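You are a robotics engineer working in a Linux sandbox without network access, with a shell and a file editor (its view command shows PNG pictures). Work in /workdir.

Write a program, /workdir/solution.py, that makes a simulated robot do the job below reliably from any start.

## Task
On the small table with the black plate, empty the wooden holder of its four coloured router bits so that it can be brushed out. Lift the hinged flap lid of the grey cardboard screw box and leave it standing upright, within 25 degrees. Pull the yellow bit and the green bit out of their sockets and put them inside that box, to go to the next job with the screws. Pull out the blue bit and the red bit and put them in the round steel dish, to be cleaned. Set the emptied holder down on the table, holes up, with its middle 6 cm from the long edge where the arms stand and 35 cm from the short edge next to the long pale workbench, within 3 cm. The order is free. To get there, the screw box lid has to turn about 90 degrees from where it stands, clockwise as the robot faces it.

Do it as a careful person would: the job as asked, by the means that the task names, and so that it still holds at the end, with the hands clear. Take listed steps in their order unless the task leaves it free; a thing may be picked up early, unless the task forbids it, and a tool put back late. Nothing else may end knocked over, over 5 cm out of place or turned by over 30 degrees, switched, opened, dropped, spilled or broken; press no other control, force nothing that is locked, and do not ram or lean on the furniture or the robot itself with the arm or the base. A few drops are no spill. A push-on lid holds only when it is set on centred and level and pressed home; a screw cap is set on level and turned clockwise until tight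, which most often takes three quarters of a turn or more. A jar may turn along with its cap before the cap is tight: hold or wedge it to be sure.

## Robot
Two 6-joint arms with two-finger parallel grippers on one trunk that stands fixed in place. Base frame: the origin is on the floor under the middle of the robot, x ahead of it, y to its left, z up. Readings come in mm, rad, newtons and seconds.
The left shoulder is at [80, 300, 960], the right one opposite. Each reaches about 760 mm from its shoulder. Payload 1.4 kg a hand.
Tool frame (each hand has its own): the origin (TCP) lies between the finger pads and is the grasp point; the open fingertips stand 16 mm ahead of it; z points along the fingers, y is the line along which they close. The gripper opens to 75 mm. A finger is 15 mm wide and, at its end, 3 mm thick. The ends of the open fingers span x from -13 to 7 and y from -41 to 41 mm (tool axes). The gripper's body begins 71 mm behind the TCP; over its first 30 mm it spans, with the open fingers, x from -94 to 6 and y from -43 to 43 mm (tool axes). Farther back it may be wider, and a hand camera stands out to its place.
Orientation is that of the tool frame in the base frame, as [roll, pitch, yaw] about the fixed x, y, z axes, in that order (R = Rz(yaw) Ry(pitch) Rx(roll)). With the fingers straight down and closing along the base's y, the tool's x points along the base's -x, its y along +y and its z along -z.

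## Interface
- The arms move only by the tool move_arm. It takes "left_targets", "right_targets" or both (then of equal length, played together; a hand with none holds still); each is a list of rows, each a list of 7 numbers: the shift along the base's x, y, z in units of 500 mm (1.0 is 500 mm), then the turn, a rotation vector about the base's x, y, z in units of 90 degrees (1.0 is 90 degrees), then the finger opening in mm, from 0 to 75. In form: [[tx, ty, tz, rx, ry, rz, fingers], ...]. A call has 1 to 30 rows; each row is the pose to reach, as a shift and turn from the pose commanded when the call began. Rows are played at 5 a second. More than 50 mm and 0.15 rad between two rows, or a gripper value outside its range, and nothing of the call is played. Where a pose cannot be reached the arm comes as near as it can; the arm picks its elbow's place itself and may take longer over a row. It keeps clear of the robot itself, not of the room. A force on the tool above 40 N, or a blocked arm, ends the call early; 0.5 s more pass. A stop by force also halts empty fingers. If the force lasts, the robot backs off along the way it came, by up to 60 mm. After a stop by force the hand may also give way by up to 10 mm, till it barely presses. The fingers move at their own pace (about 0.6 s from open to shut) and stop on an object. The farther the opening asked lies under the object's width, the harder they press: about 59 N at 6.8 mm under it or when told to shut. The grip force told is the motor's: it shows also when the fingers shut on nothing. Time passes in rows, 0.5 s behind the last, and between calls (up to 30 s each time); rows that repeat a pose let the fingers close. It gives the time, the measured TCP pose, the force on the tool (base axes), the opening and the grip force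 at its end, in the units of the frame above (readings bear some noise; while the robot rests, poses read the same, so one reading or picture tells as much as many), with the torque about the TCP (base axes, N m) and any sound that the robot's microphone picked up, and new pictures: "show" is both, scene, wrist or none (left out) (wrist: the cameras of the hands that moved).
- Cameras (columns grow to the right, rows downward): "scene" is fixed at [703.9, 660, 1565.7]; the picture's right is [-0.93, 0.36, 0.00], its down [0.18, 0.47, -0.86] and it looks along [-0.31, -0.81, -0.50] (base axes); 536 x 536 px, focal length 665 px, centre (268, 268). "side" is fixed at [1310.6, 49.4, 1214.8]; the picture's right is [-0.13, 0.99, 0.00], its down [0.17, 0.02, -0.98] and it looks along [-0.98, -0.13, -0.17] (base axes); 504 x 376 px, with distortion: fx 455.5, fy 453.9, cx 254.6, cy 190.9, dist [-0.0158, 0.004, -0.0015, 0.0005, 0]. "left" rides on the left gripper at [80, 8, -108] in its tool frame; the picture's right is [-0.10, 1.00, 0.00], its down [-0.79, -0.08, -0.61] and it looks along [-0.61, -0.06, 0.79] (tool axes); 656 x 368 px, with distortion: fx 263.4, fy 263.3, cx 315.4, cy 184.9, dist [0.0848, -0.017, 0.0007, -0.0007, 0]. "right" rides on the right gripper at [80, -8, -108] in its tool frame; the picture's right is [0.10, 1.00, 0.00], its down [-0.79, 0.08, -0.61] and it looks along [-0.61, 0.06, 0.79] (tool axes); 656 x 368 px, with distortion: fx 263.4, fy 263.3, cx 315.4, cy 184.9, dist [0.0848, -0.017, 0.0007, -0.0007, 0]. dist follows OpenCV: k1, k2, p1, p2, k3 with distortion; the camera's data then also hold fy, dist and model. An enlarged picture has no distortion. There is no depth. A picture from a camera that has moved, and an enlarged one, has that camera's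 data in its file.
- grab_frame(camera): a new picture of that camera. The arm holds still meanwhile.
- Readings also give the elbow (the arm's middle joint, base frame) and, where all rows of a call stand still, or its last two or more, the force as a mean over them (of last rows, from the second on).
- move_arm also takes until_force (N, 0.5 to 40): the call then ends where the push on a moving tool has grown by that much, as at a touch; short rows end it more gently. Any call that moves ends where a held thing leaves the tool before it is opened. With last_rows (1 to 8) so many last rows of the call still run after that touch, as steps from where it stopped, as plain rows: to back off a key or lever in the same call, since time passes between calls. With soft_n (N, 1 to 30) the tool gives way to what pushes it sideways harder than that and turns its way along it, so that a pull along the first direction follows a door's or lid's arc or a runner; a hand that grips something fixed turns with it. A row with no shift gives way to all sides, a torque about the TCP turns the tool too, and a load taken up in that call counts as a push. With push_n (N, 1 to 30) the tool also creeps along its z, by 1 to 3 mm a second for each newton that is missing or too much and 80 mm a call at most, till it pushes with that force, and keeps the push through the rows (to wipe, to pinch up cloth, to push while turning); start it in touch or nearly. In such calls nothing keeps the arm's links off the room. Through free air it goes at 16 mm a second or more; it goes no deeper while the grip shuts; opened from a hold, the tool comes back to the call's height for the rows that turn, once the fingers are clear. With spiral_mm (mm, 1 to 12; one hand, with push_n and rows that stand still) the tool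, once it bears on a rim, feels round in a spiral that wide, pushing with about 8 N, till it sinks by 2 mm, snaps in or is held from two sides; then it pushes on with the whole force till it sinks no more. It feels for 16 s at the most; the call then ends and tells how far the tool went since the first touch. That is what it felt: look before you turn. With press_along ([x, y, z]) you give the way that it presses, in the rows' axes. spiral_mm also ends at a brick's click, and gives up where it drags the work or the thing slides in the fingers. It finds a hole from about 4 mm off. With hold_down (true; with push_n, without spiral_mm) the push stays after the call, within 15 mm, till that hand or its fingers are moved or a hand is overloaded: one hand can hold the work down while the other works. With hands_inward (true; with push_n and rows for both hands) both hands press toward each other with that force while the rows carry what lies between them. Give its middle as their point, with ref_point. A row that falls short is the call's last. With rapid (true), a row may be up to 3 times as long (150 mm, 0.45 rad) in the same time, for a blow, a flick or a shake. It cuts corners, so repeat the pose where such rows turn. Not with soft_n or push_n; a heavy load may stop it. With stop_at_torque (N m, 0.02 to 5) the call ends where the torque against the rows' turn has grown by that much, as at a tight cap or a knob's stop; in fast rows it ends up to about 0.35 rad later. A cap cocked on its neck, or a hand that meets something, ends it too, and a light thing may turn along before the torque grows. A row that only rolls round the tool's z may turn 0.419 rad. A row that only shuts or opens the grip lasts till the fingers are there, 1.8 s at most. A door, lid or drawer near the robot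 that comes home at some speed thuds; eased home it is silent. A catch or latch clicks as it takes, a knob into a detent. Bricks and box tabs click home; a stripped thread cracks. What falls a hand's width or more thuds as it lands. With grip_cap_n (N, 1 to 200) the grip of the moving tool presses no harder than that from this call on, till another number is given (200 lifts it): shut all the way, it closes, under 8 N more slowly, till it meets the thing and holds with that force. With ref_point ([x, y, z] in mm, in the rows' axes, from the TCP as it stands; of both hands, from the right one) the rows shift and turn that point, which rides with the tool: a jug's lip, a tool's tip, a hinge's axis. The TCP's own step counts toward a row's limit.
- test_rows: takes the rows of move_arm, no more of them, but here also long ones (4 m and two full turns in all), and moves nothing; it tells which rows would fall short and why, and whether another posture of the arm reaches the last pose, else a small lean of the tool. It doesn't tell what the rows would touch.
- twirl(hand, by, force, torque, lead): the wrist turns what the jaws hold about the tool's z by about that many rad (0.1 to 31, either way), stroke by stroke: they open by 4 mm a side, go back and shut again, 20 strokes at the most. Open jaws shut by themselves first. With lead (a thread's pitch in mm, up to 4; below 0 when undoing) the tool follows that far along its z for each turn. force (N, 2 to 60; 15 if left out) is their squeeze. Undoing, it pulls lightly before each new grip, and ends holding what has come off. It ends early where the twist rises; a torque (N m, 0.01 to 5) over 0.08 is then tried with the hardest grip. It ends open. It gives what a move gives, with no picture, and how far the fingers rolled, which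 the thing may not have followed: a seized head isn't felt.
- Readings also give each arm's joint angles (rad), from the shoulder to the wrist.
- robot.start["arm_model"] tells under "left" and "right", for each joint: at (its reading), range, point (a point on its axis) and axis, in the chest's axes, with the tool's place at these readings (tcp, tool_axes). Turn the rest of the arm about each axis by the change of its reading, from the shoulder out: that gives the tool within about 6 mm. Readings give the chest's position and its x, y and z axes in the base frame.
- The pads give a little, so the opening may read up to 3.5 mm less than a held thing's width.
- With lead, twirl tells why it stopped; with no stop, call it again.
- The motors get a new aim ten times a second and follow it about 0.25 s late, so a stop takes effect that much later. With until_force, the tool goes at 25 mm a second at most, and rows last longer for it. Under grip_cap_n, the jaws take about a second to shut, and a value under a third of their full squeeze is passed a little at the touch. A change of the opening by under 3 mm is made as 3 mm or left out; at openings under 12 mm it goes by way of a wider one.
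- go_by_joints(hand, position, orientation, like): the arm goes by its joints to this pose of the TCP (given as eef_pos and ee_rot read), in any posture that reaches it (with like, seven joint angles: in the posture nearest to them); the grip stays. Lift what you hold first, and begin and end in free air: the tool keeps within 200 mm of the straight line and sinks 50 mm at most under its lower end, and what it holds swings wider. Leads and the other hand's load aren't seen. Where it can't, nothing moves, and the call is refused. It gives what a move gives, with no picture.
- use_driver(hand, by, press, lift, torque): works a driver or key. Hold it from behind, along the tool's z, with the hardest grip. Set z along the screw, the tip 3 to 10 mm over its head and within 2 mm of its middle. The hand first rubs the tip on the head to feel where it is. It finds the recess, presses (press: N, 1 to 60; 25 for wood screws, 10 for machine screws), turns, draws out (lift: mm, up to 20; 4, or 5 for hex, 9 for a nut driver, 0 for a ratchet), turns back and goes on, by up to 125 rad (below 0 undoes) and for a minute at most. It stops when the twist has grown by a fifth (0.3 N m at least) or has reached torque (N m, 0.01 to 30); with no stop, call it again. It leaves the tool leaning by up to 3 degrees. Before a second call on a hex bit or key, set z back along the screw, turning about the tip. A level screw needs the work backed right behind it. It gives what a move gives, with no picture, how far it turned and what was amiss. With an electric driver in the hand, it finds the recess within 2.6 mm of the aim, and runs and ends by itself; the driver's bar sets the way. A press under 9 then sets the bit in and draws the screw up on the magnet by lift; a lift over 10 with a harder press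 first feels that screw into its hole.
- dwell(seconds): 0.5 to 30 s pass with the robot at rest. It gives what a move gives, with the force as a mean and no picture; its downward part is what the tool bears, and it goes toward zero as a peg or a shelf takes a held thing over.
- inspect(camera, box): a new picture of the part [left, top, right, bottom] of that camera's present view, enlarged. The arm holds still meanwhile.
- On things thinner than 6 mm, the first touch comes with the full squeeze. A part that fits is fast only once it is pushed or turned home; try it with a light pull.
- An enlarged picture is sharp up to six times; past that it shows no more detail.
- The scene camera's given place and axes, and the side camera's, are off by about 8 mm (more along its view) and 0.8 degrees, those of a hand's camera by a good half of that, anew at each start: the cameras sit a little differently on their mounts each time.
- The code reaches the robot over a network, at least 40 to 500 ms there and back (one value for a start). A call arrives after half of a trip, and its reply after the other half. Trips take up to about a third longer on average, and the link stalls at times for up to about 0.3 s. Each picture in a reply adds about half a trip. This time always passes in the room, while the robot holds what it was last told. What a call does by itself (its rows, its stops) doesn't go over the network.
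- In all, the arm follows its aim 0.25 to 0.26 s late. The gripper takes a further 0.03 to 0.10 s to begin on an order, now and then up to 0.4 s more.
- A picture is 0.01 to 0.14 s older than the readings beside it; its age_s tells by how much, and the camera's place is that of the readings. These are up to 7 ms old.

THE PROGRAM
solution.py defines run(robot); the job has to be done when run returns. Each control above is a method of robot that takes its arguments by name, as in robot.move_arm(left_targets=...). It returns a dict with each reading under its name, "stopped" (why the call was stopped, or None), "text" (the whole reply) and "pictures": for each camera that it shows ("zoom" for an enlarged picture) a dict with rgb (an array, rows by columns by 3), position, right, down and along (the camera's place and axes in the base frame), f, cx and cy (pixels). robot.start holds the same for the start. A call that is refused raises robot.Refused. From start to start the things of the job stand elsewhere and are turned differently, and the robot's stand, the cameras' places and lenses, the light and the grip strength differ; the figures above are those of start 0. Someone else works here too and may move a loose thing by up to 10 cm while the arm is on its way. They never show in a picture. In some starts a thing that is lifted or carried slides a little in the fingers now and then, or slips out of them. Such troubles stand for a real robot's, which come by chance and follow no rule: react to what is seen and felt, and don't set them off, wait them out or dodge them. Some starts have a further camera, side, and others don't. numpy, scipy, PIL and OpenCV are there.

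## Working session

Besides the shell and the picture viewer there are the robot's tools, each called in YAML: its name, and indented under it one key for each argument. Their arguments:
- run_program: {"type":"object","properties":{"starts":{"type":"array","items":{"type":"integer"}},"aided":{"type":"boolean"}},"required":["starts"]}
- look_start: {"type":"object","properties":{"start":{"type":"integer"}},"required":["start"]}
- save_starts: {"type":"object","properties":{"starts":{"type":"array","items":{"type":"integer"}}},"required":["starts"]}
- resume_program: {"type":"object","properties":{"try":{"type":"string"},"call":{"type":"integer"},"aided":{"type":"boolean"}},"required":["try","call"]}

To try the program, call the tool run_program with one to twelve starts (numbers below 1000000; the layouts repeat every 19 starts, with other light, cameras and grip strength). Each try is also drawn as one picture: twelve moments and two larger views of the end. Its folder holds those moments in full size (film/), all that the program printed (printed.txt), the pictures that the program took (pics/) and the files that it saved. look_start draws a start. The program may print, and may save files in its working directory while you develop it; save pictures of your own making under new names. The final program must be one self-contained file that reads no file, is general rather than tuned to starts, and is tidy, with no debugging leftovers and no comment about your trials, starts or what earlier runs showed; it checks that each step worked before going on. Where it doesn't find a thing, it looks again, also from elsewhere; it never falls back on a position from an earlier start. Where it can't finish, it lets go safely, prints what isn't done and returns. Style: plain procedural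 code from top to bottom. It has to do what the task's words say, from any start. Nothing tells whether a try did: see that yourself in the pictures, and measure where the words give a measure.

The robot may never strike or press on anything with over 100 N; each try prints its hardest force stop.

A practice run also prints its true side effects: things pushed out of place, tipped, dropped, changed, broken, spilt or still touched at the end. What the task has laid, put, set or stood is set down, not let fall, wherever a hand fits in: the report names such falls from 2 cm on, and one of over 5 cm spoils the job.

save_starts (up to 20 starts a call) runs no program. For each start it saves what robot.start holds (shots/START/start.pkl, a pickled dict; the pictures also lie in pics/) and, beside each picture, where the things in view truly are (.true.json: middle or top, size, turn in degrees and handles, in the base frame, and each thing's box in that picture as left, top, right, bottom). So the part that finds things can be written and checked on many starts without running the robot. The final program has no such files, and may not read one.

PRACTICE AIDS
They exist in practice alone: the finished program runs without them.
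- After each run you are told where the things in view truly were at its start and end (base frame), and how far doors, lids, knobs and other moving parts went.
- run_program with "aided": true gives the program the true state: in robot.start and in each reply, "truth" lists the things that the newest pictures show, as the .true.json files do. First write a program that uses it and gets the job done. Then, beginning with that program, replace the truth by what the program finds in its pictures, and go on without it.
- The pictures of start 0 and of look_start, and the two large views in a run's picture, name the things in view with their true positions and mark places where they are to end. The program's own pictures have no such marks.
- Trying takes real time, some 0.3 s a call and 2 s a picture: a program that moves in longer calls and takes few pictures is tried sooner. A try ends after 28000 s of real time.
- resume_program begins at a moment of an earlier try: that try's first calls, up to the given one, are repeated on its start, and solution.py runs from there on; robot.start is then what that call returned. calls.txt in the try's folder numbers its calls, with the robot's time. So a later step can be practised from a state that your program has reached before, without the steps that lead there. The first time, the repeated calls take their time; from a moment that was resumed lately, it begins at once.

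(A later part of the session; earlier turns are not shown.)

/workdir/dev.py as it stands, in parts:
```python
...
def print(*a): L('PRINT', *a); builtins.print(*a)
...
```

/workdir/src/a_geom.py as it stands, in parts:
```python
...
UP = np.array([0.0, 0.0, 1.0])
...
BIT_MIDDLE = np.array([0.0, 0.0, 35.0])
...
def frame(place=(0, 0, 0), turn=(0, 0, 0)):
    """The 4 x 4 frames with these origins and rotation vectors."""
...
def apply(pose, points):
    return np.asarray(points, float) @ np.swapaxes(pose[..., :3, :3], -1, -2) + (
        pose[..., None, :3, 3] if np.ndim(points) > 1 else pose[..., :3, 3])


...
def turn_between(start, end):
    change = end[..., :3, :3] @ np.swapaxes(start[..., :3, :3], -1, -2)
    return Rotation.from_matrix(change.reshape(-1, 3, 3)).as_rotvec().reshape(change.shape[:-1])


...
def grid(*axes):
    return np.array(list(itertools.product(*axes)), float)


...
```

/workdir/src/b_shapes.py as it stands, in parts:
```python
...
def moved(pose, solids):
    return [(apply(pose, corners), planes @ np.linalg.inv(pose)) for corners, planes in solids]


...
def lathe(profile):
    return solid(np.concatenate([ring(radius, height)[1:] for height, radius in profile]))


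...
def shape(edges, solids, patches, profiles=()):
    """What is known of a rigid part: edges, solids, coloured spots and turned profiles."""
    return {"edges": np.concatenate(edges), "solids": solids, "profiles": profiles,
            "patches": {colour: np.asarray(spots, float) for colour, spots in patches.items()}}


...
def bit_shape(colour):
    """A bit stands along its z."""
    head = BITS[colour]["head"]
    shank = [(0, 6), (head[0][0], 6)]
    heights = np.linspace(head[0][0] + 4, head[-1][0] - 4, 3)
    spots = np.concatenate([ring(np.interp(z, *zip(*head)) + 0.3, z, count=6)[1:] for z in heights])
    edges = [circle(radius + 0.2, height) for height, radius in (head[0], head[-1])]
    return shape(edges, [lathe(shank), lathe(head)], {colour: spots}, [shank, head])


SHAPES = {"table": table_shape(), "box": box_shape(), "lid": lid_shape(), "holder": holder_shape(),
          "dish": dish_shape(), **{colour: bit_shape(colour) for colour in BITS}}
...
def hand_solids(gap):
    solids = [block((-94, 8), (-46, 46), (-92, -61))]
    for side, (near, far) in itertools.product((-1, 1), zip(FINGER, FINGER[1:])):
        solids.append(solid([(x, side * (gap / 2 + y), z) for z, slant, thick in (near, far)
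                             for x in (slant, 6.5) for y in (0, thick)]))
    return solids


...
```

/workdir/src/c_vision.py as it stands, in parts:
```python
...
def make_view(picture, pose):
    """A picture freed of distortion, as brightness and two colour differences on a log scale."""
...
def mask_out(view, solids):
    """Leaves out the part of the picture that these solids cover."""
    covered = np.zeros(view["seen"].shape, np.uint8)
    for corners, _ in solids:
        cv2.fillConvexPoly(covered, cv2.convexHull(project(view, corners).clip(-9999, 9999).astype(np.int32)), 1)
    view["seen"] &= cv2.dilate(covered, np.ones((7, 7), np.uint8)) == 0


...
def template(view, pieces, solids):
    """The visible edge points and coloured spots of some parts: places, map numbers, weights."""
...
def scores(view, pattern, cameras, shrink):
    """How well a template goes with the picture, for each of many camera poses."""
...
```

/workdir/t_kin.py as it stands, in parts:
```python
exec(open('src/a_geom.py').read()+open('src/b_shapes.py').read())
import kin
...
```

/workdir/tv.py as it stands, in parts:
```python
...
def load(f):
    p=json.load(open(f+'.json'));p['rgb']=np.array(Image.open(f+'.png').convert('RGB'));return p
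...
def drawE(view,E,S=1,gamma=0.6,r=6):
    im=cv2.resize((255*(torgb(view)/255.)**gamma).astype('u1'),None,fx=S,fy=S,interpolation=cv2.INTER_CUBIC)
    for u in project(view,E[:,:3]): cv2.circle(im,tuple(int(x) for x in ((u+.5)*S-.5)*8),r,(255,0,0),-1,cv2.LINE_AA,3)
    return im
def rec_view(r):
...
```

```bash
cd /workdir && cat mont.py && cat > t18.py <<'EOF'
from tv import *
ims=[]
for run in sys.argv[1:]:
    for r in pickle.load(open(f'runs/{run}/rec.pkl','rb')):
        arm,w=pickle.loads(r['before'])
        if arm['load'] and r['ok']:
            n,g=arm['load'];v=make_view(r['picture'][arm['hand']],arm['mount'])
            pts,ch,_=template(v,[(n,g)],hand_solids(arm['gap'])+moved(g,SHAPES[n]['solids']))
            im=drawE(v,pts[ch<12],2,0.7,8)[160:736,400:900].copy()
            t=r['truth'][n];c=apply(np.linalg.inv(r['tool']),np.array(t['centre'])-r['O'])
            cv2.putText(im,'%s %s #%d'%(run[4:],n,r['n']),(5,20),0,.7,(255,255,0),2)
            print(run,r['n'],n,'true centre in tool',c,'axis',g[:3,2],'foot',g[:3,3],'gap',arm['gap'])
            ims.append(cv2.resize(im,None,fx=.7,fy=.7,interpolation=cv2.INTER_AREA))
ims=ims[:15]+[ims[0]*0]*(-len(ims[:15])%5)
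Image.fromarray(np.vstack([np.hstack(ims[i:i+5]) for i in range(0,len(ims),5)])).save('pics/held.png')
EOF
python t18.py 009_start14 009_start3
```

```text
import sys
from PIL import Image
def mont(files,out,cols=3,scale=1.0):
    ims=[Image.open(f).convert('RGB') if isinstance(f,str) else Image.fromarray(f) for f in files]
    ims=[i.resize((int(i.width*scale),int(i.height*scale)),Image.LANCZOS) for i in ims]
    w=max(i.width for i in ims);h=max(i.height for i in ims)
    W=Image.new('RGB',(w*min(cols,len(ims)),h*((len(ims)+cols-1)//cols)))
    for k,i in enumerate(ims): W.paste(i,((k%cols)*w,(k//cols)*h))
    W.save(out)
if __name__=='__main__':
    mont(sys.argv[4:],sys.argv[1],int(sys.argv[2]),float(sys.argv[3]))
009_start14 20 red true centre in tool [ 6.81 -0.86 17.2 ] axis [-0.71  0.   -0.71] foot [31.14 -0.12 36.72] gap 14.6
009_start14 37 blue true centre in tool [18.72  0.72 19.11] axis [-0.82  0.   -0.57] foot [41.23 -0.23 34.54] gap 19.5
009_start14 68 green true centre in tool [ 1.86 -0.37 25.22] axis [-0.26  0.   -0.97] foot [11.47 -0.06 56.06] gap 11.5
009_start14 86 yellow true centre in tool [ 5.8   1.81 38.53] axis [-0.26 -0.   -0.97] foot [ 7.86  0.14 45.39] gap 22.9
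009_start14 90 yellow true centre in tool [ 7.04  1.18 36.82] axis [-0.26 -0.   -0.97] foot [ 7.86  0.14 45.39] gap 22.9
009_start14 99 yellow true centre in tool [ 7.18  0.21 36.88] axis [-0.26 -0.   -0.97] foot [ 7.86  0.14 45.39] gap 22.9
009_start14 104 yellow true centre in tool [ 8.95  0.68 35.73] axis [-0.26 -0.   -0.97] foot [ 7.86  0.14 45.39] gap 22.9
009_start14 106 yellow true centre in tool [ 6.41 -0.45 37.23] axis [-0.26 -0.   -0.97] foot [ 7.86  0.14 45.39] gap 22.9
009_start14 135 holder true centre in tool [-2.23  0.9  14.93] axis [-0.5  -0.02 -0.86] foot [ 7.63  0.31 22.23] gap 43.4
009_start3 23 red true centre in tool [ 9.77  0.38 15.31] axis [-0.71 -0.   -0.71] foot [30.1   0.04 38.9 ] gap 14.8
009_start3 39 blue true centre in tool [14.15 -0.95 16.38] axis [-0.82  0.01 -0.58] foot [37.51 -0.68 31.01] gap 19.1
009_start3 60 green true centre in tool [15.    0.63 12.44] axis [-0.91 -0.   -0.43] foot [45.71  0.04 26.81] gap 11.5
009_start3 69 green true centre in tool [16.19 -0.65 11.2 ] axis [-0.91 -0.   -0.43] foot [45.71  0.04 26.81] gap 11.5
009_start3 71 green true centre in tool [14.82  0.88 12.56] axis [-0.91 -0.   -0.43] foot [45.71  0.04 26.81] gap 11.5
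009_start3 90 yellow true centre in tool [ 2.25  1.23 18.38] axis [-0.26  0.   -0.96] foot [ 9.77 -0.19 47.13] gap 26.2
009_start3 111 holder true centre in tool [-3.91  2.88 11.68] axis [-0.34 -0.   -0.94] foot [ 3.53  0.04 24.18] gap 43.5
009_start3 118 holder true centre in tool [-0.66  0.49 11.82] axis [-0.34 -0.   -0.94] foot [ 3.53  0.04 24.18] gap 43.4
009_start3 120 holder true centre in tool [-1.64  2.34 13.89] axis [-0.34 -0.   -0.94] foot [ 3.53  0.04 24.18] gap 43.4
```

View /workdir/pics/held.png

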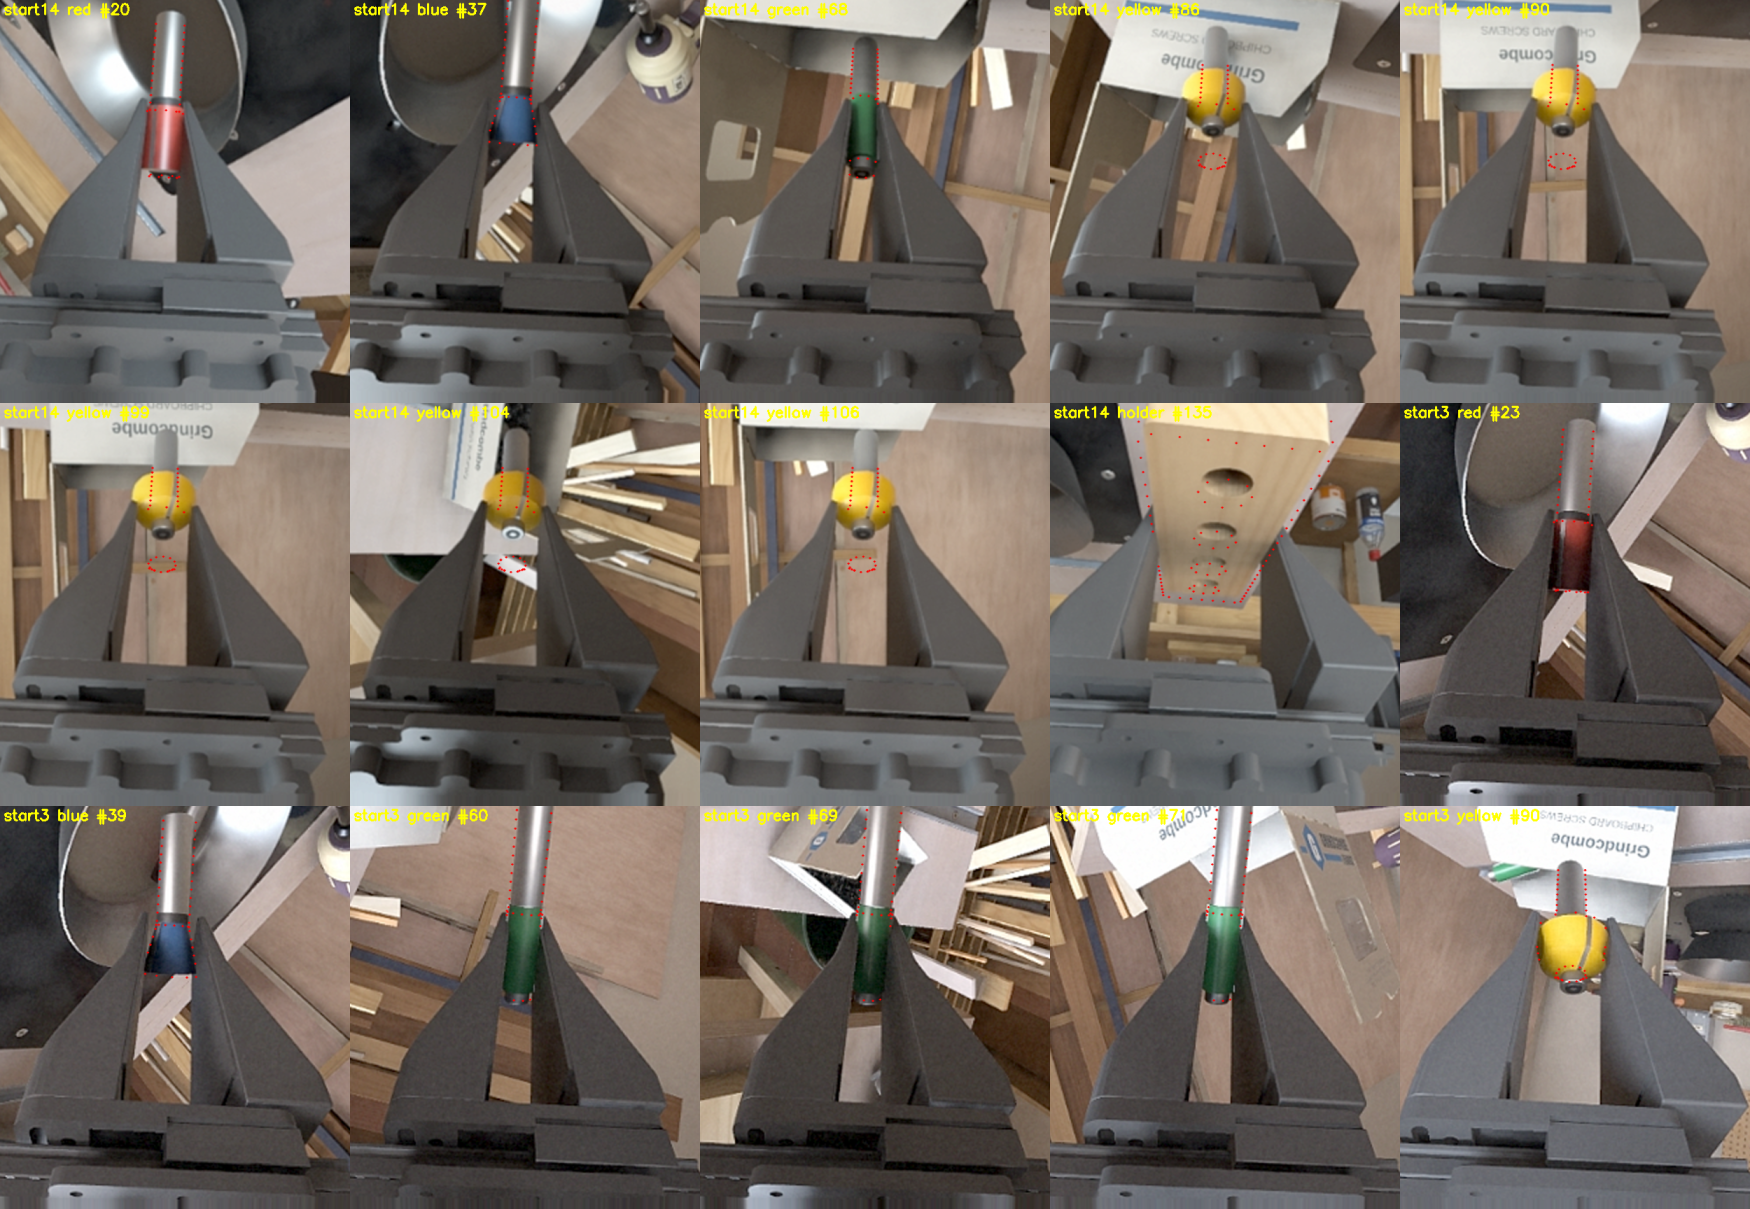

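```bash
cd /workdir && python - <<'EOF'
import re
p='src/b_shapes.py';s=open(p).read()
s=s.replace("for height, radius in (head[0], head[-1])]\n    return shape(edges, [lathe(shank)","for height, radius in (shank[0], head[0], head[-1])]\n    return shape(edges, [lathe(shank)")
open(p,'w').write(s)
p='src/c_vision.py';s=open(p).read()
s+='''

def find_grip(view, name, grip):
    """Where a held thing has slid to between the pads; the view's pose is in the tool's frame."""
    start, spreads = grip, np.array([7, 0, 7, 0, 0.16, 0])
    steps = grid(*[np.linspace(-1, 1, 25) if spread else [0] for spread in spreads]) * spreads
    for span, shrink in ((3.5, 4), (1.2, 2), (0.5, 1)):
        pattern = template(view, [(name, grip)], moved(grip, SHAPES[name]["solids"]))
        slides = frame(*np.split(span * steps, 2, 1))
        grips = slides @ grip
        shifts, turns = apply(grips, BIT_MIDDLE) - apply(start, BIT_MIDDLE), turn_between(start, grips)
        merit = scores(view, pattern, np.linalg.inv(slides) @ view["pose"], shrink)
        grip = grips[np.argmax(merit - 0.002 * np.linalg.norm(np.hstack([shifts, 50 * turns]), axis=1))]
    return grip, merit.max()
'''
open(p,'w').write(s)
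EOF
cat > t19.py <<'EOF'
from tv import *
ims=[];rng=np.random.default_rng(1);E={}
CEN={'red':32,'blue':29,'green':36,'yellow':28.5,'holder':15}
for run in sys.argv[1:]:
    for r in pickle.load(open(f'runs/{run}/rec.pkl','rb')):
        arm,w=pickle.loads(r['before'])
        if arm['load'] and r['ok']:
            n,g=arm['load'];v=make_view(r['picture'][arm['hand']],arm['mount']);mask_out(v,hand_solids(arm['gap']))
            v0,w0,_=rec_view(r);v['white']=v0['white']
            t=r['truth'][n];c=apply(np.linalg.inv(r['tool']),np.array(t['centre'])-r['O'])
            t0=time.time();g1,m=find_grip(v,n,g);dt=time.time()-t0
            out=[]
            for k in range(4):
                g0=frame([rng.normal(0,6),0,-rng.uniform(0,15)],[0,rng.normal(0,.15),0])@g
                g2,m2=find_grip(v,n,g0);out.append('%.0f/%.0f'%(np.linalg.norm(g2[:3,3]-g1[:3,3]),np.linalg.norm(apply(g2,48*UP)-apply(g1,48*UP))))
            print(run[4:],r['n'],n,'%.2f'%m,'err0',(apply(g,CEN[n]*UP)-c)[::2].round(),'err1',(apply(g1,CEN[n]*UP)-c)[::2].round(),'foot moved',(g1-g)[:3:2,3].round(),'turn %.0f'%np.degrees(turn_between(g,g1)[1]),*out,'%.1fs'%dt)
EOF
python t19.py 009_start14 009_start3 009_start15 009_start8
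```

```text
start14 20 red 0.44 err0 [ 2. -3.] err1 [ 5. -5.] foot moved [1. 1.] turn -6 8/13 1/1 0/0 7/12 0.2s
start14 37 blue 0.54 err0 [-1. -1.] err1 [ 0. -1.] foot moved [ 2. -1.] turn 4 4/5 4/3 4/2 8/1 0.1s
start14 68 green 0.53 err0 [ 0. -4.] err1 [ 0. -1.] foot moved [0. 3.] turn 1 1/1 1/1 5/7 1/1 0.1s
start14 86 yellow 0.58 err0 [ -5. -21.] err1 [-13.   5.] foot moved [-25.  25.] turn -35 8/8 10/8 10/11 8/7 0.1s
start14 90 yellow 0.50 err0 [ -7. -19.] err1 [-0.  0.] foot moved [ 6. 19.] turn -0 2/3 4/4 11/11 1/1 0.1s
start14 99 yellow 0.49 err0 [ -7. -19.] err1 [1. 2.] foot moved [10. 20.] turn 5 1/1 1/1 27/7 2/2 0.2s
start14 104 yellow 0.41 err0 [ -8. -18.] err1 [ 5. -3.] foot moved [21. 11.] turn 18 1/1 17/6 11/7 14/10 0.1s
start14 106 yellow 0.39 err0 [ -6. -19.] err1 [-14.   1.] foot moved [-18.  21.] turn -20 12/13 1/0 4/4 7/9 0.1s
start14 135 holder 0.49 err0 [ 2. -6.] err1 [ 3. -2.] foot moved [1. 4.] turn -0 0/0 0/0 0/0 0/0 0.1s
start3 23 red 0.36 err0 [-2.  1.] err1 [  6. -13.] foot moved [ 3. -9.] turn -12 1/0 0/0 1/0 1/0 0.1s
start3 39 blue 0.54 err0 [-0. -2.] err1 [-3.  3.] foot moved [-1.  3.] turn 4 1/13 2/4 2/0 1/0 0.1s
start3 60 green 0.40 err0 [-2. -1.] err1 [-1.  5.] foot moved [ 4. -2.] turn 13 2/8 3/17 3/2 2/8 0.1s
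start3 69 green 0.33 err0 [-3.  0.] err1 [-2.  4.] foot moved [ 3. -2.] turn 10 2/12 3/11 4/12 5/5 0.1s
start3 71 green 0.39 err0 [-2. -1.] err1 [0. 2.] foot moved [ 4. -2.] turn 8 27/12 3/13 0/6 3/13 0.1s
start3 90 yellow 0.56 err0 [0. 1.] err1 [-7. 15.] foot moved [-7. 13.] turn 1 0/0 1/1 0/1 0/1 0.1s
start3 111 holder 0.51 err0 [ 2. -2.] err1 [ 4. -2.] foot moved [ 2. -0.] turn 0 0/0 0/0 1/1 0/0 0.1s
start3 118 holder 0.59 err0 [-1. -2.] err1 [0. 3.] foot moved [1. 5.] turn -1 0/0 0/0 0/0 0/0 0.1s
start3 120 holder 0.50 err0 [ 0. -4.] err1 [1. 1.] foot moved [1. 5.] turn -1 1/1 1/1 1/1 1/1 0.1s
start15 20 red 0.36 err0 [-2. -0.] err1 [-0.  1.] foot moved [1. 1.] turn -1 1/1 0/1 0/0 0/1 0.2s
start15 41 blue 0.39 err0 [1. 1.] err1 [-14.  19.] foot moved [-15.  18.] turn -1 0/0 3/11 3/9 2/7 0.1s
start15 60 green 0.42 err0 [ 1. -3.] err1 [-0. -2.] foot moved [-1.  1.] turn -1 1/0 1/1 0/0 0/0 0.1s
start15 70 green 0.39 err0 [-0.  1.] err1 [-2.  2.] foot moved [-1.  1.] turn 0 0/3 2/0 1/0 4/1 0.2s
start15 72 green 0.40 err0 [-0.  0.] err1 [-1.  1.] foot moved [-1.  1.] turn 0 0/0 1/0 41/12 4/3 0.1s
start15 74 green 0.39 err0 [-2.  0.] err1 [-3.  1.] foot moved [-1.  1.] turn 0 4/2 1/0 43/13 0/1 0.1s
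start15 81 green 0.37 err0 [1. 0.] err1 [-1.  1.] foot moved [-1.  1.] turn 0 26/11 0/1 1/0 0/1 0.2s
start15 95 green 0.49 err0 [1. 1.] err1 [-0.  2.] foot moved [-1.  2.] turn -1 3/1 1/1 0/0 1/0 0.2s
start15 102 green 0.40 err0 [ 0. -0.] err1 [-3. 12.] foot moved [-3. 12.] turn -0 0/1 11/7 3/0 0/1 0.1s
start15 104 green 0.49 err0 [-0. -0.] err1 [-2.  2.] foot moved [-1.  1.] turn 1 1/1 0/0 1/0 1/0 0.2s
start15 106 green 0.47 err0 [1. 2.] err1 [-2.  9.] foot moved [-1.  4.] turn 7 0/0 16/5 0/0 1/0 0.1s
start15 108 green 0.49 err0 [1. 2.] err1 [-1.  6.] foot moved [-0.  0.] turn 7 4/4 1/5 1/5 0/5 0.2s
start15 110 green 0.48 err0 [ 1. -0.] err1 [-0.  1.] foot moved [-1.  2.] turn 0 3/1 1/2 0/1 6/5 0.1s
start15 112 green 0.48 err0 [1. 2.] err1 [-0.  2.] foot moved [-1. -0.] turn -0 2/15 1/1 8/15 1/1 0.1s
start15 115 green 0.46 err0 [0. 3.] err1 [-3. 16.] foot moved [-3. 12.] turn 1 4/2 2/4 10/6 3/2 0.1s
start15 123 green 0.42 err0 [ 0. -2.] err1 [-1. -2.] foot moved [-1.  1.] turn -0 0/0 2/2 12/6 0/0 0.2s
start15 131 green 0.45 err0 [-1.  1.] err1 [-3.  7.] foot moved [-1.  3.] turn 6 12/5 18/3 5/7 2/1 0.1s
start15 139 green 0.48 err0 [0. 1.] err1 [-2.  8.] foot moved [-1.  3.] turn 6 1/0 1/0 1/6 1/2 0.1s
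start8 22 red 0.36 err0 [ 1. -2.] err1 [0. 1.] foot moved [-1.  3.] turn -1 0/5 1/1 6/14 2/1 0.1s
start8 39 blue 0.50 err0 [ 1. -5.] err1 [-5.  5.] foot moved [-6. 10.] turn -0 0/0 3/2 7/9 0/0 0.1s
start8 67 green 0.48 err0 [ 0. -1.] err1 [-1.  4.] foot moved [-0.  4.] turn 1 4/2 2/1 3/0 0/0 0.1s
start8 84 yellow 0.52 err0 [ 1. -0.] err1 [-3.  7.] foot moved [-3.  7.] turn 1 0/0 9/10 0/0 11/15 0.1s
start8 107 holder 0.63 err0 [-3.  0.] err1 [-1.  3.] foot moved [2. 2.] turn 0 1/1 0/0 0/0 1/1 0.1s
```

```bash
cd /workdir && python - <<'EOF'
p='src/c_vision.py';s=open(p).read()
s=s[:s.index('def find_grip')]+'''def find_grip(view, name, grip):
    """Where a held thing has slid or swung to between the pads; the view is in the tool's frame."""
    changes = grid(np.arange(-3, 28), np.arange(-8, 9, 2), np.arange(-0.6, 0.61, 0.05))
    ways = np.array([-grip[:3, 2], np.cross(grip[:3, 2], [0, 1, 0])])
    slides = frame(turn=np.outer(changes[:, 2], [0, 1, 0])) @ frame(changes[:, :2] @ ways)
    pattern = template(view, [(name, grip)], moved(grip, SHAPES[name]["solids"]))
    merit = sum(scores(view, pattern, np.linalg.inv(slides) @ view["pose"], shrink) for shrink in (2, 4)) / 2
    merit -= np.abs(changes) @ COST
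    return slides[merit.argmax()] @ grip, merit.max()
COST=[0.004, 0.015, 0.4]
'''
open(p,'w').write(s)
EOF
sed -i 's/g0=frame(\[rng.normal(0,6),0,-rng.uniform(0,15)\],\[0,rng.normal(0,.15),0\])@g/g0=frame(turn=[0,rng.normal(0,.05),0])@frame(g1[:3,2]*rng.uniform(5,20))@g1/' t19.py
python t19.py 009_start14 009_start3 009_start15 009_start8 | cut -c6-
```

```text
14 20 red 0.40 err0 [ 2. -3.] err1 [ 3. -2.] foot moved [1. 1.] turn 0 1/0 1/0 2/0 1/0 0.0s
14 37 blue 0.46 err0 [-1. -1.] err1 [-1. -1.] foot moved [ 0. -0.] turn 0 1/0 0/0 2/0 1/0 0.0s
14 68 green 0.35 err0 [ 0. -4.] err1 [ 1. -3.] foot moved [0. 1.] turn 0 0/0 1/1 3/3 10/10 0.0s
14 86 yellow 0.24 err0 [ -5. -21.] err1 [ 0. -0.] foot moved [ 5. 20.] turn 0 22/7 1/1 1/1 0/0 0.0s
14 90 yellow 0.29 err0 [ -7. -19.] err1 [-1.  1.] foot moved [ 5. 20.] turn 0 0/0 8/6 2/1 1/0 0.0s
14 99 yellow 0.27 err0 [ -7. -19.] err1 [-1.  1.] foot moved [ 5. 20.] turn 0 1/1 2/1 1/1 0/0 0.0s
14 104 yellow 0.30 err0 [ -8. -18.] err1 [-3.  2.] foot moved [ 5. 20.] turn 0 2/2 3/1 4/3 2/1 0.0s
14 106 yellow 0.22 err0 [ -6. -19.] err1 [-2. -4.] foot moved [ 4. 15.] turn 0 3/1 0/0 4/4 1/1 0.0s
14 135 holder 0.44 err0 [ 2. -6.] err1 [ 4. -2.] foot moved [2. 3.] turn 0 4/4 2/2 1/1 0/0 0.0s
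3 23 red 0.27 err0 [-2.  1.] err1 [-2.  1.] foot moved [ 0. -0.] turn 0 1/1 2/0 2/1 4/1 0.0s
3 39 blue 0.43 err0 [-0. -2.] err1 [-1. -3.] foot moved [-1. -1.] turn 0 2/1 0/0 3/1 2/0 0.0s
3 60 green 0.38 err0 [-2. -1.] err1 [-0. -0.] foot moved [2. 1.] turn 0 0/0 1/0 1/0 1/1 0.0s
3 69 green 0.25 err0 [-3.  0.] err1 [-1.  1.] foot moved [2. 1.] turn 0 11/9 0/0 7/7 9/8 0.0s
3 71 green 0.35 err0 [-2. -1.] err1 [ 0. -0.] foot moved [2. 1.] turn 0 2/0 1/0 4/1 0/0 0.0s
3 90 yellow 0.42 err0 [0. 1.] err1 [-0.  0.] foot moved [-0. -1.] turn 0 1/1 4/4 1/1 1/0 0.0s
3 111 holder 0.48 err0 [ 2. -2.] err1 [3. 0.] foot moved [1. 2.] turn 0 1/0 1/1 1/1 0/0 0.0s
3 118 holder 0.53 err0 [-1. -2.] err1 [1. 3.] foot moved [2. 5.] turn 0 1/1 1/1 1/1 1/1 0.0s
3 120 holder 0.46 err0 [ 0. -4.] err1 [2. 2.] foot moved [2. 6.] turn 0 2/1 2/2 0/0 1/1 0.0s
15 20 red 0.42 err0 [-2. -0.] err1 [-1.  0.] foot moved [1. 1.] turn 0 0/0 1/0 1/0 3/1 0.0s
15 41 blue 0.32 err0 [1. 1.] err1 [0. 1.] foot moved [-1. -1.] turn 0 2/1 3/1 4/1 1/1 0.0s
15 60 green 0.35 err0 [ 1. -3.] err1 [ 0. -3.] foot moved [-1. -0.] turn 0 1/1 1/0 1/0 2/0 0.0s
15 70 green 0.32 err0 [-0.  1.] err1 [-0.  1.] foot moved [ 0. -0.] turn 0 1/1 1/1 2/2 1/1 0.0s
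15 72 green 0.33 err0 [-0.  0.] err1 [-0.  0.] foot moved [ 0. -0.] turn 0 2/1 3/1 4/1 1/1 0.0s
15 74 green 0.33 err0 [-2.  0.] err1 [-2.  0.] foot moved [ 0. -0.] turn 0 8/1 3/0 1/1 1/1 0.0s
15 81 green 0.32 err0 [1. 0.] err1 [-0. -0.] foot moved [-1. -0.] turn 0 3/0 10/7 12/12 13/13 0.0s
15 95 green 0.42 err0 [1. 1.] err1 [1. 1.] foot moved [ 0. -0.] turn 0 3/0 5/1 2/2 1/1 0.0s
15 102 green 0.33 err0 [ 0. -0.] err1 [ 0. -0.] foot moved [ 0. -0.] turn 0 5/1 1/1 2/1 2/0 0.0s
15 104 green 0.42 err0 [-0. -0.] err1 [-0. -0.] foot moved [ 0. -0.] turn 0 3/1 1/1 1/1 2/1 0.0s
15 106 green 0.40 err0 [1. 2.] err1 [1. 2.] foot moved [ 0. -0.] turn 0 1/1 4/2 2/2 2/0 0.0s
15 108 green 0.45 err0 [1. 2.] err1 [1. 2.] foot moved [ 0. -0.] turn 0 1/1 5/1 2/2 2/1 0.0s
15 110 green 0.41 err0 [ 1. -0.] err1 [1. 0.] foot moved [-1.  2.] turn -3 3/0 1/0 4/1 2/0 0.0s
15 112 green 0.43 err0 [1. 2.] err1 [1. 2.] foot moved [ 0. -0.] turn 0 2/1 2/1 1/1 2/0 0.0s
15 115 green 0.41 err0 [0. 3.] err1 [-0.  3.] foot moved [-1.  2.] turn -3 1/0 1/1 1/0 2/0 0.0s
15 123 green 0.39 err0 [ 0. -2.] err1 [-1. -3.] foot moved [-1. -0.] turn 0 3/1 4/1 0/0 3/1 0.0s
15 131 green 0.41 err0 [-1.  1.] err1 [-2.  2.] foot moved [-1.  2.] turn -3 1/0 8/1 2/1 0/0 0.0s
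15 139 green 0.43 err0 [0. 1.] err1 [-0.  2.] foot moved [-1.  2.] turn -3 2/0 1/0 1/0 2/1 0.0s
8 22 red 0.28 err0 [ 1. -2.] err1 [ 1. -2.] foot moved [ 0. -0.] turn 0 2/0 1/1 13/13 2/0 0.0s
8 39 blue 0.45 err0 [ 1. -5.] err1 [ 1. -5.] foot moved [ 0. -0.] turn 0 3/3 2/0 3/3 1/1 0.0s
8 67 green 0.34 err0 [ 0. -1.] err1 [ 0. -1.] foot moved [ 0. -0.] turn 0 3/3 2/2 3/3 4/3 0.0s
8 84 yellow 0.39 err0 [ 1. -0.] err1 [1. 1.] foot moved [0. 1.] turn 0 3/0 2/1 1/1 1/1 0.0s
8 107 holder 0.58 err0 [-3.  0.] err1 [-1.  1.] foot moved [2. 1.] turn 0 5/5 2/2 0/1 1/1 0.0s
```

```bash
cd /workdir && grep -v truth runs/009_start3/log.txt | cut -c1-170 | sed -n '/#106 /,/#126 /p' | head -40; python - <<'EOF'
import pickle,numpy as np
np.set_printoptions(precision=0,suppress=True,linewidth=200)
P=pickle.load(open('/workdir/runs/009_start3/plays.pkl','rb'))
for h,c,t,j,l,_,_ in P:
    if l==('holder',): print(l,'cmd-target',(c[-1]-t)*1000,'joints-target',(j-t)*1000,'cmd-joints',(c[-1]-j)*1000,(j*100))
EOF
```

```text
('holder',) cmd-target [ -4.   9. -10.   8.  -4.  -4.] joints-target [-2. -2.  8. -2.  1.  1.] cmd-joints [ -2.  11. -18.  10.  -5.  -5.] [  40.   74.   92.  132.  125. -115.]
('holder',) cmd-target [  4.  13. -10.   8.   4.   4.] joints-target [ 3.  9. -0.  9.  2.  2.] cmd-joints [  1.   4. -10.  -1.   2.   2.] [ 82.  85.  61. 135. 144. -39.]
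('holder',) cmd-target [  4.  13. -10.  -8.   4.   4.] joints-target [  1.  28. -40.  17.  -2.  -4.] cmd-joints [  3. -15.  30. -25.   6.   8.] [ 84. 102.  46. 131. 145. -37.]
('holder',) cmd-target [  4. -15.  25. -20.   6.   8.] joints-target [ 2. 16. 15. -7.  1.  2.] cmd-joints [  2. -31.  10. -13.   5.   5.] [ 84. 101.  52. 128. 145. -36.]
('holder',) cmd-target [ -4. -31. -10.   8.   6.  -4.] joints-target [ -3.  -7. -21.  21.   3.  -4.] cmd-joints [ -1. -24.  11. -13.   3.  -0.] [ 84.  99.  48. 131. 145. -37.]
('holder',) cmd-target [  4.  13.  11. -13.  -4.   4.] joints-target [  1.  -0.  49. -30.  -0.   0.] cmd-joints [  3.  13. -38.  16.  -4.   4.] [ 84.  99.  55. 126. 145. -36.]
('holder',) cmd-target [  4. -13.  11.   3.   4.  -4.] joints-target [  0.  13.  -0.  11. -18.   5.] cmd-joints [  4. -26.  11.  -8.  22.  -9.] [ 112.   62.   92.  133.  197. -136.]
('holder',) cmd-target [-4. 13. -9. -8. -4.  4.] joints-target [  1.  17. -15.   7.   6.   3.] cmd-joints [ -5.  -4.   5. -15. -10.   1.] [ 82.  87.  67. 126. 145. -38.]
('holder',) cmd-target [  4.  13. -10.   8.   0.   4.] joints-target [ 1.  2. 18. -2.  4.  0.] cmd-joints [  3.  11. -28.  10.  -3.   4.] [ 84.  98.  55. 128. 144. -37.]
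('holder',) cmd-target [  4. -13. -25.  10.  -4.   4.] joints-target [ 1. -5. -9. 12.  2.  0.] cmd-joints [  3.  -8. -16.  -2.  -6.   4.] [ 84.  97.  52. 130. 144. -37.]
('holder',) cmd-target [ 4. 13. 10. -8. -4.  4.] joints-target [ 3. 16.  7.  1.  1.  3.] cmd-joints [ 1. -3.  3. -9. -5.  1.] [ 84.  99.  53. 129. 144. -36.]
('holder',) cmd-target [ -4. -13. -10.  -8.  -4.  -4.] joints-target [ -1.  13. -17.   5.   1.  -4.] cmd-joints [ -3. -26.   7. -13.  -5.  -0.] [ 83.  99.  51. 129. 144. -37.]
('holder',) cmd-target [ -0. -13.  10.  -8.  -3.  -0.] joints-target [ -0.  -4. -18.  29.   0.  -2.] cmd-joints [ -0.  -9.  28. -37.  -3.   2.] [ 84.  91.  77. 112. 144. -37.]
('holder',) cmd-target [  0. -13.  10.  -8.  -3.   0.] joints-target [  2. -14. -18.  33.   1.  -0.] cmd-joints [ -1.   1.  28. -41.  -4.   1.] [ 84.  89.  80. 109. 144. -37.]
```

```bash
cd /workdir && python - <<'EOF'
import pickle,numpy as np,glob
np.set_printoptions(precision=0,suppress=True,linewidth=200)
A=[]
for f in sorted(glob.glob('runs/00[789]_start*/plays.pkl')):
    P=pickle.load(open(f,'rb'))
    B=np.array([[j[2],*((j-t)*1000)] for h,c,t,j,l,_,_ in P]);A.append(B)
    k=B[:,0]>0.95;print(f[5:17],len(B),'mean',B[k,1:].mean(0),'sd',B[k,1:].std(0), 'min j3 %.2f'%B[:,0].min())
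A=np.concatenate(A)
for lo,hi in zip([0,.6,.7,.8,.9,1,1.2,1.5,2],[.6,.7,.8,.9,1,1.2,1.5,2,3]):
    k=(A[:,0]>lo)&(A[:,0]<=hi);print(lo,hi,k.sum(),'rms',np.sqrt((A[k,1:]**2).mean(0)),'max',np.abs(A[k,1:]).max(0))
EOF
cat t16.py; cat t17.py; sed -n 1,25p t6.py
```

```text
007_start0/p 79 mean [1. 2. 4. 0. 2. 1.] sd [2. 5. 8. 8. 4. 4.] min j3 0.69
exec(open('t6.py').read().split("if __name__")[0])
for s in map(int,sys.argv[1:]):
    w,arms=setup(s);P=w['places'];out=[];t0=time.time()
    for n in ('red','blue','green','yellow'):
        if n=='green': P['box'][3]=1.6
        g=plan_carry(arms,w,n)
        if g:
            grip=np.linalg.inv(g['way'][2])@pose_of(w,n);p=plan_put(g['arm'],w,n,grip)
            d=n[0]+' '+desc(g)[:5]+' sl%.0f > '%np.degrees(np.arccos(-grip[2,2]))+desc(p)[2:]
            if p:
                e=p['way'][3]@grip;d+=' fall%.0f tilt%.0f'%(apply(e,38*UP)[2]-9-(15 if BITS[n]['goal']=='box' else 4),np.degrees(np.arccos(e[2,2])))
        else: d=n+' NONE'
        out.append(d);w['socketed'].remove(n)
    print(s,' | '.join(out),'%.0fs'%(time.time()-t0),flush=True)
exec(open('t6.py').read().split("if __name__")[0])
for s in map(int,sys.argv[1:]):
    w,arms=setup(s);arm=arms[0];t0=time.time()
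    w['socketed']=['green','yellow']
    print(s,'finger',desc(plan_finger_push(arm,w)))
    for g in plan_grips(arm,w,'green'):
        grip=np.linalg.inv(g['way'][2])@pose_of(w,'green')
        p=plan_shank_push(arm,w,'green',grip);d=desc(p)
        if p: d+=' foot%s tcp%s'%(apply(np.linalg.inv(pose_of(w,'box'))@p['way'][2],grip[:3,3]).round(),apply(np.linalg.inv(pose_of(w,'box')),p['way'][2][:3,3]).round())
        w2={**w,'places':{**w['places'],'box':np.append(w['places']['box'][:3],1.6)}}
        print('   sl%.0f'%np.degrees(np.arccos(-grip[2,2])),desc(g),'|',d,'|',desc(plan_put(arm,w2,'green',grip)),flush=True)
exec(open('tv.py').read())
def desc(p):
    if p is None: return 'NONE'
    arm=p['arm'];q=reach(arm,p['way'][p['key']])[0];return '%s m%.0f p%.0f s%.0f r%.0f'%(arm['hand'][0],p['merit'],180-np.degrees(q[1:4].sum()),np.degrees(q[4])-90,np.degrees(q[5]))
def setup(s):
    st,T=start(s);O,P=true_places(T)
    w={'places':P,'socketed':list(BITS)};arms=[{'hand':h,'base':frame(O),'offsets':np.zeros(6)} for h in('right','left')]
    for a,o in zip(arms,arms[::-1]):
        a['neighbour']=moved(shifted(pose_at(o,np.delete(st[o['hand']+'_joint angles'],2)),[-50,0,70]),[block((-140,110),(-65,65),(-260,20))])
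    return w,arms
if __name__=='__main__':
  for s in map(int,sys.argv[1:]):
    w,arms=setup(s);P=w['places'];out=[]
    for n in ('red','blue','lid','green','yellow'):
        if n=='lid':
            p=plan_lid(arms[0],w,1.64);out.append('LID '+desc(p));P['box'][3]=1.6
        else:
            g=plan_carry(arms,w,n)
            out.append(n[0]+' '+(desc(g)[:5]+' > '+desc(plan_put(g['arm'],w,n,np.linalg.inv(g['way'][2])@pose_of(w,n))) if g else 'NONE'))
            w['socketed'].remove(n)
    print(s,' | '.join(out),flush=True)Traceback (most recent call last):
  File "<stdin>", line 7, in <module>
IndexError: too many indices for array: array is 1-dimensional, but 2 were indexed
```

```bash
cd /workdir && python - <<'EOF'
import pickle,numpy as np,glob
np.set_printoptions(precision=0,suppress=True,linewidth=200)
A=[]
for f in sorted(glob.glob('runs/00[789]_start*/plays.pkl')):
    P=pickle.load(open(f,'rb'))
    if not P: continue
    B=np.array([[j[2],*((j-t)*1000)] for h,c,t,j,l,_,_ in P]);A.append(B)
    k=B[:,0]>0.95;print(f[5:17],len(B),'mean',B[k,1:].mean(0),'sd',B[k,1:].std(0), 'min j3 %.2f'%B[:,0].min())
A=np.concatenate(A)
for lo,hi in zip([0,.6,.7,.8,.9,1,1.2,1.5,2],[.6,.7,.8,.9,1,1.2,1.5,2,3]):
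    k=(A[:,0]>lo)&(A[:,0]<=hi);print(lo,hi,k.sum(),'rms',np.sqrt((A[k,1:]**2).mean(0)),'max',np.abs(A[k,1:]).max(0))
EOF
```

```text
007_start0/p 79 mean [1. 2. 4. 0. 2. 1.] sd [2. 5. 8. 8. 4. 4.] min j3 0.69
007_start8/p 47 mean [ 2. -3.  2.  0. -1.  0.] sd [ 5. 13. 11. 10.  3.  3.] min j3 0.49
008_start0/p 84 mean [1. 0. 0. 1. 0. 1.] sd [3. 6. 7. 9. 5. 4.] min j3 0.75
008_start1/p 78 mean [ 0.  4. -0.  2. -1. -2.] sd [2. 4. 6. 8. 4. 3.] min j3 0.69
008_start3/p 138 mean [-0. -2. -2. -4. -1.  3.] sd [ 3. 14.  9. 22. 15. 13.] min j3 0.55
008_start8/p 150 mean [-1.  2.  0.  1. -1. -0.] sd [2. 3. 6. 6. 3. 2.] min j3 0.49
009_start14/ 98 mean [ 1. -3.  2.  3.  5.  3.] sd [ 3. 11. 17. 18. 11.  5.] min j3 0.55
009_start15/ 190 mean [-1. -0.  6. -1. -1. -1.] sd [2. 4. 7. 7. 4. 4.] min j3 0.66
009_start3/p 97 mean [ 0.  2.  2.  1.  2. -0.] sd [2. 5. 5. 6. 4. 4.] min j3 0.46
009_start8/p 89 mean [-0.  0.  3.  0.  0.  0.] sd [1. 4. 7. 8. 3. 4.] min j3 0.66
0 0.6 22 rms [ 2. 18. 23. 20.  5.  2.] max [ 4. 36. 49. 63. 10.  4.]
0.6 0.7 57 rms [ 2. 12. 19. 15.  5.  4.] max [ 5. 40. 54. 49. 13. 14.]
0.7 0.8 85 rms [ 2.  9. 16. 12.  3.  3.] max [ 6. 27. 39. 31. 10. 11.]
0.8 0.9 88 rms [ 2.  9. 11. 10.  4.  3.] max [ 7. 28. 38. 40. 13. 11.]
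0.9 1 128 rms [ 2.  7. 10. 13.  7.  4.] max [ 7. 26. 28. 71. 30. 12.]
1 1.2 204 rms [3. 8. 9. 8. 4. 4.] max [15. 35. 24. 34. 15. 18.]
1.2 1.5 295 rms [ 3.  8. 11. 12.  9.  7.] max [18. 84. 88. 95. 90. 82.]
1.5 2 124 rms [ 2.  8.  8. 17.  8.  9.] max [ 10.  57.  30. 117.  54.  62.]
2 3 47 rms [2. 5. 4. 6. 4. 2.] max [ 5.  9.  9. 19. 11.  5.]
```

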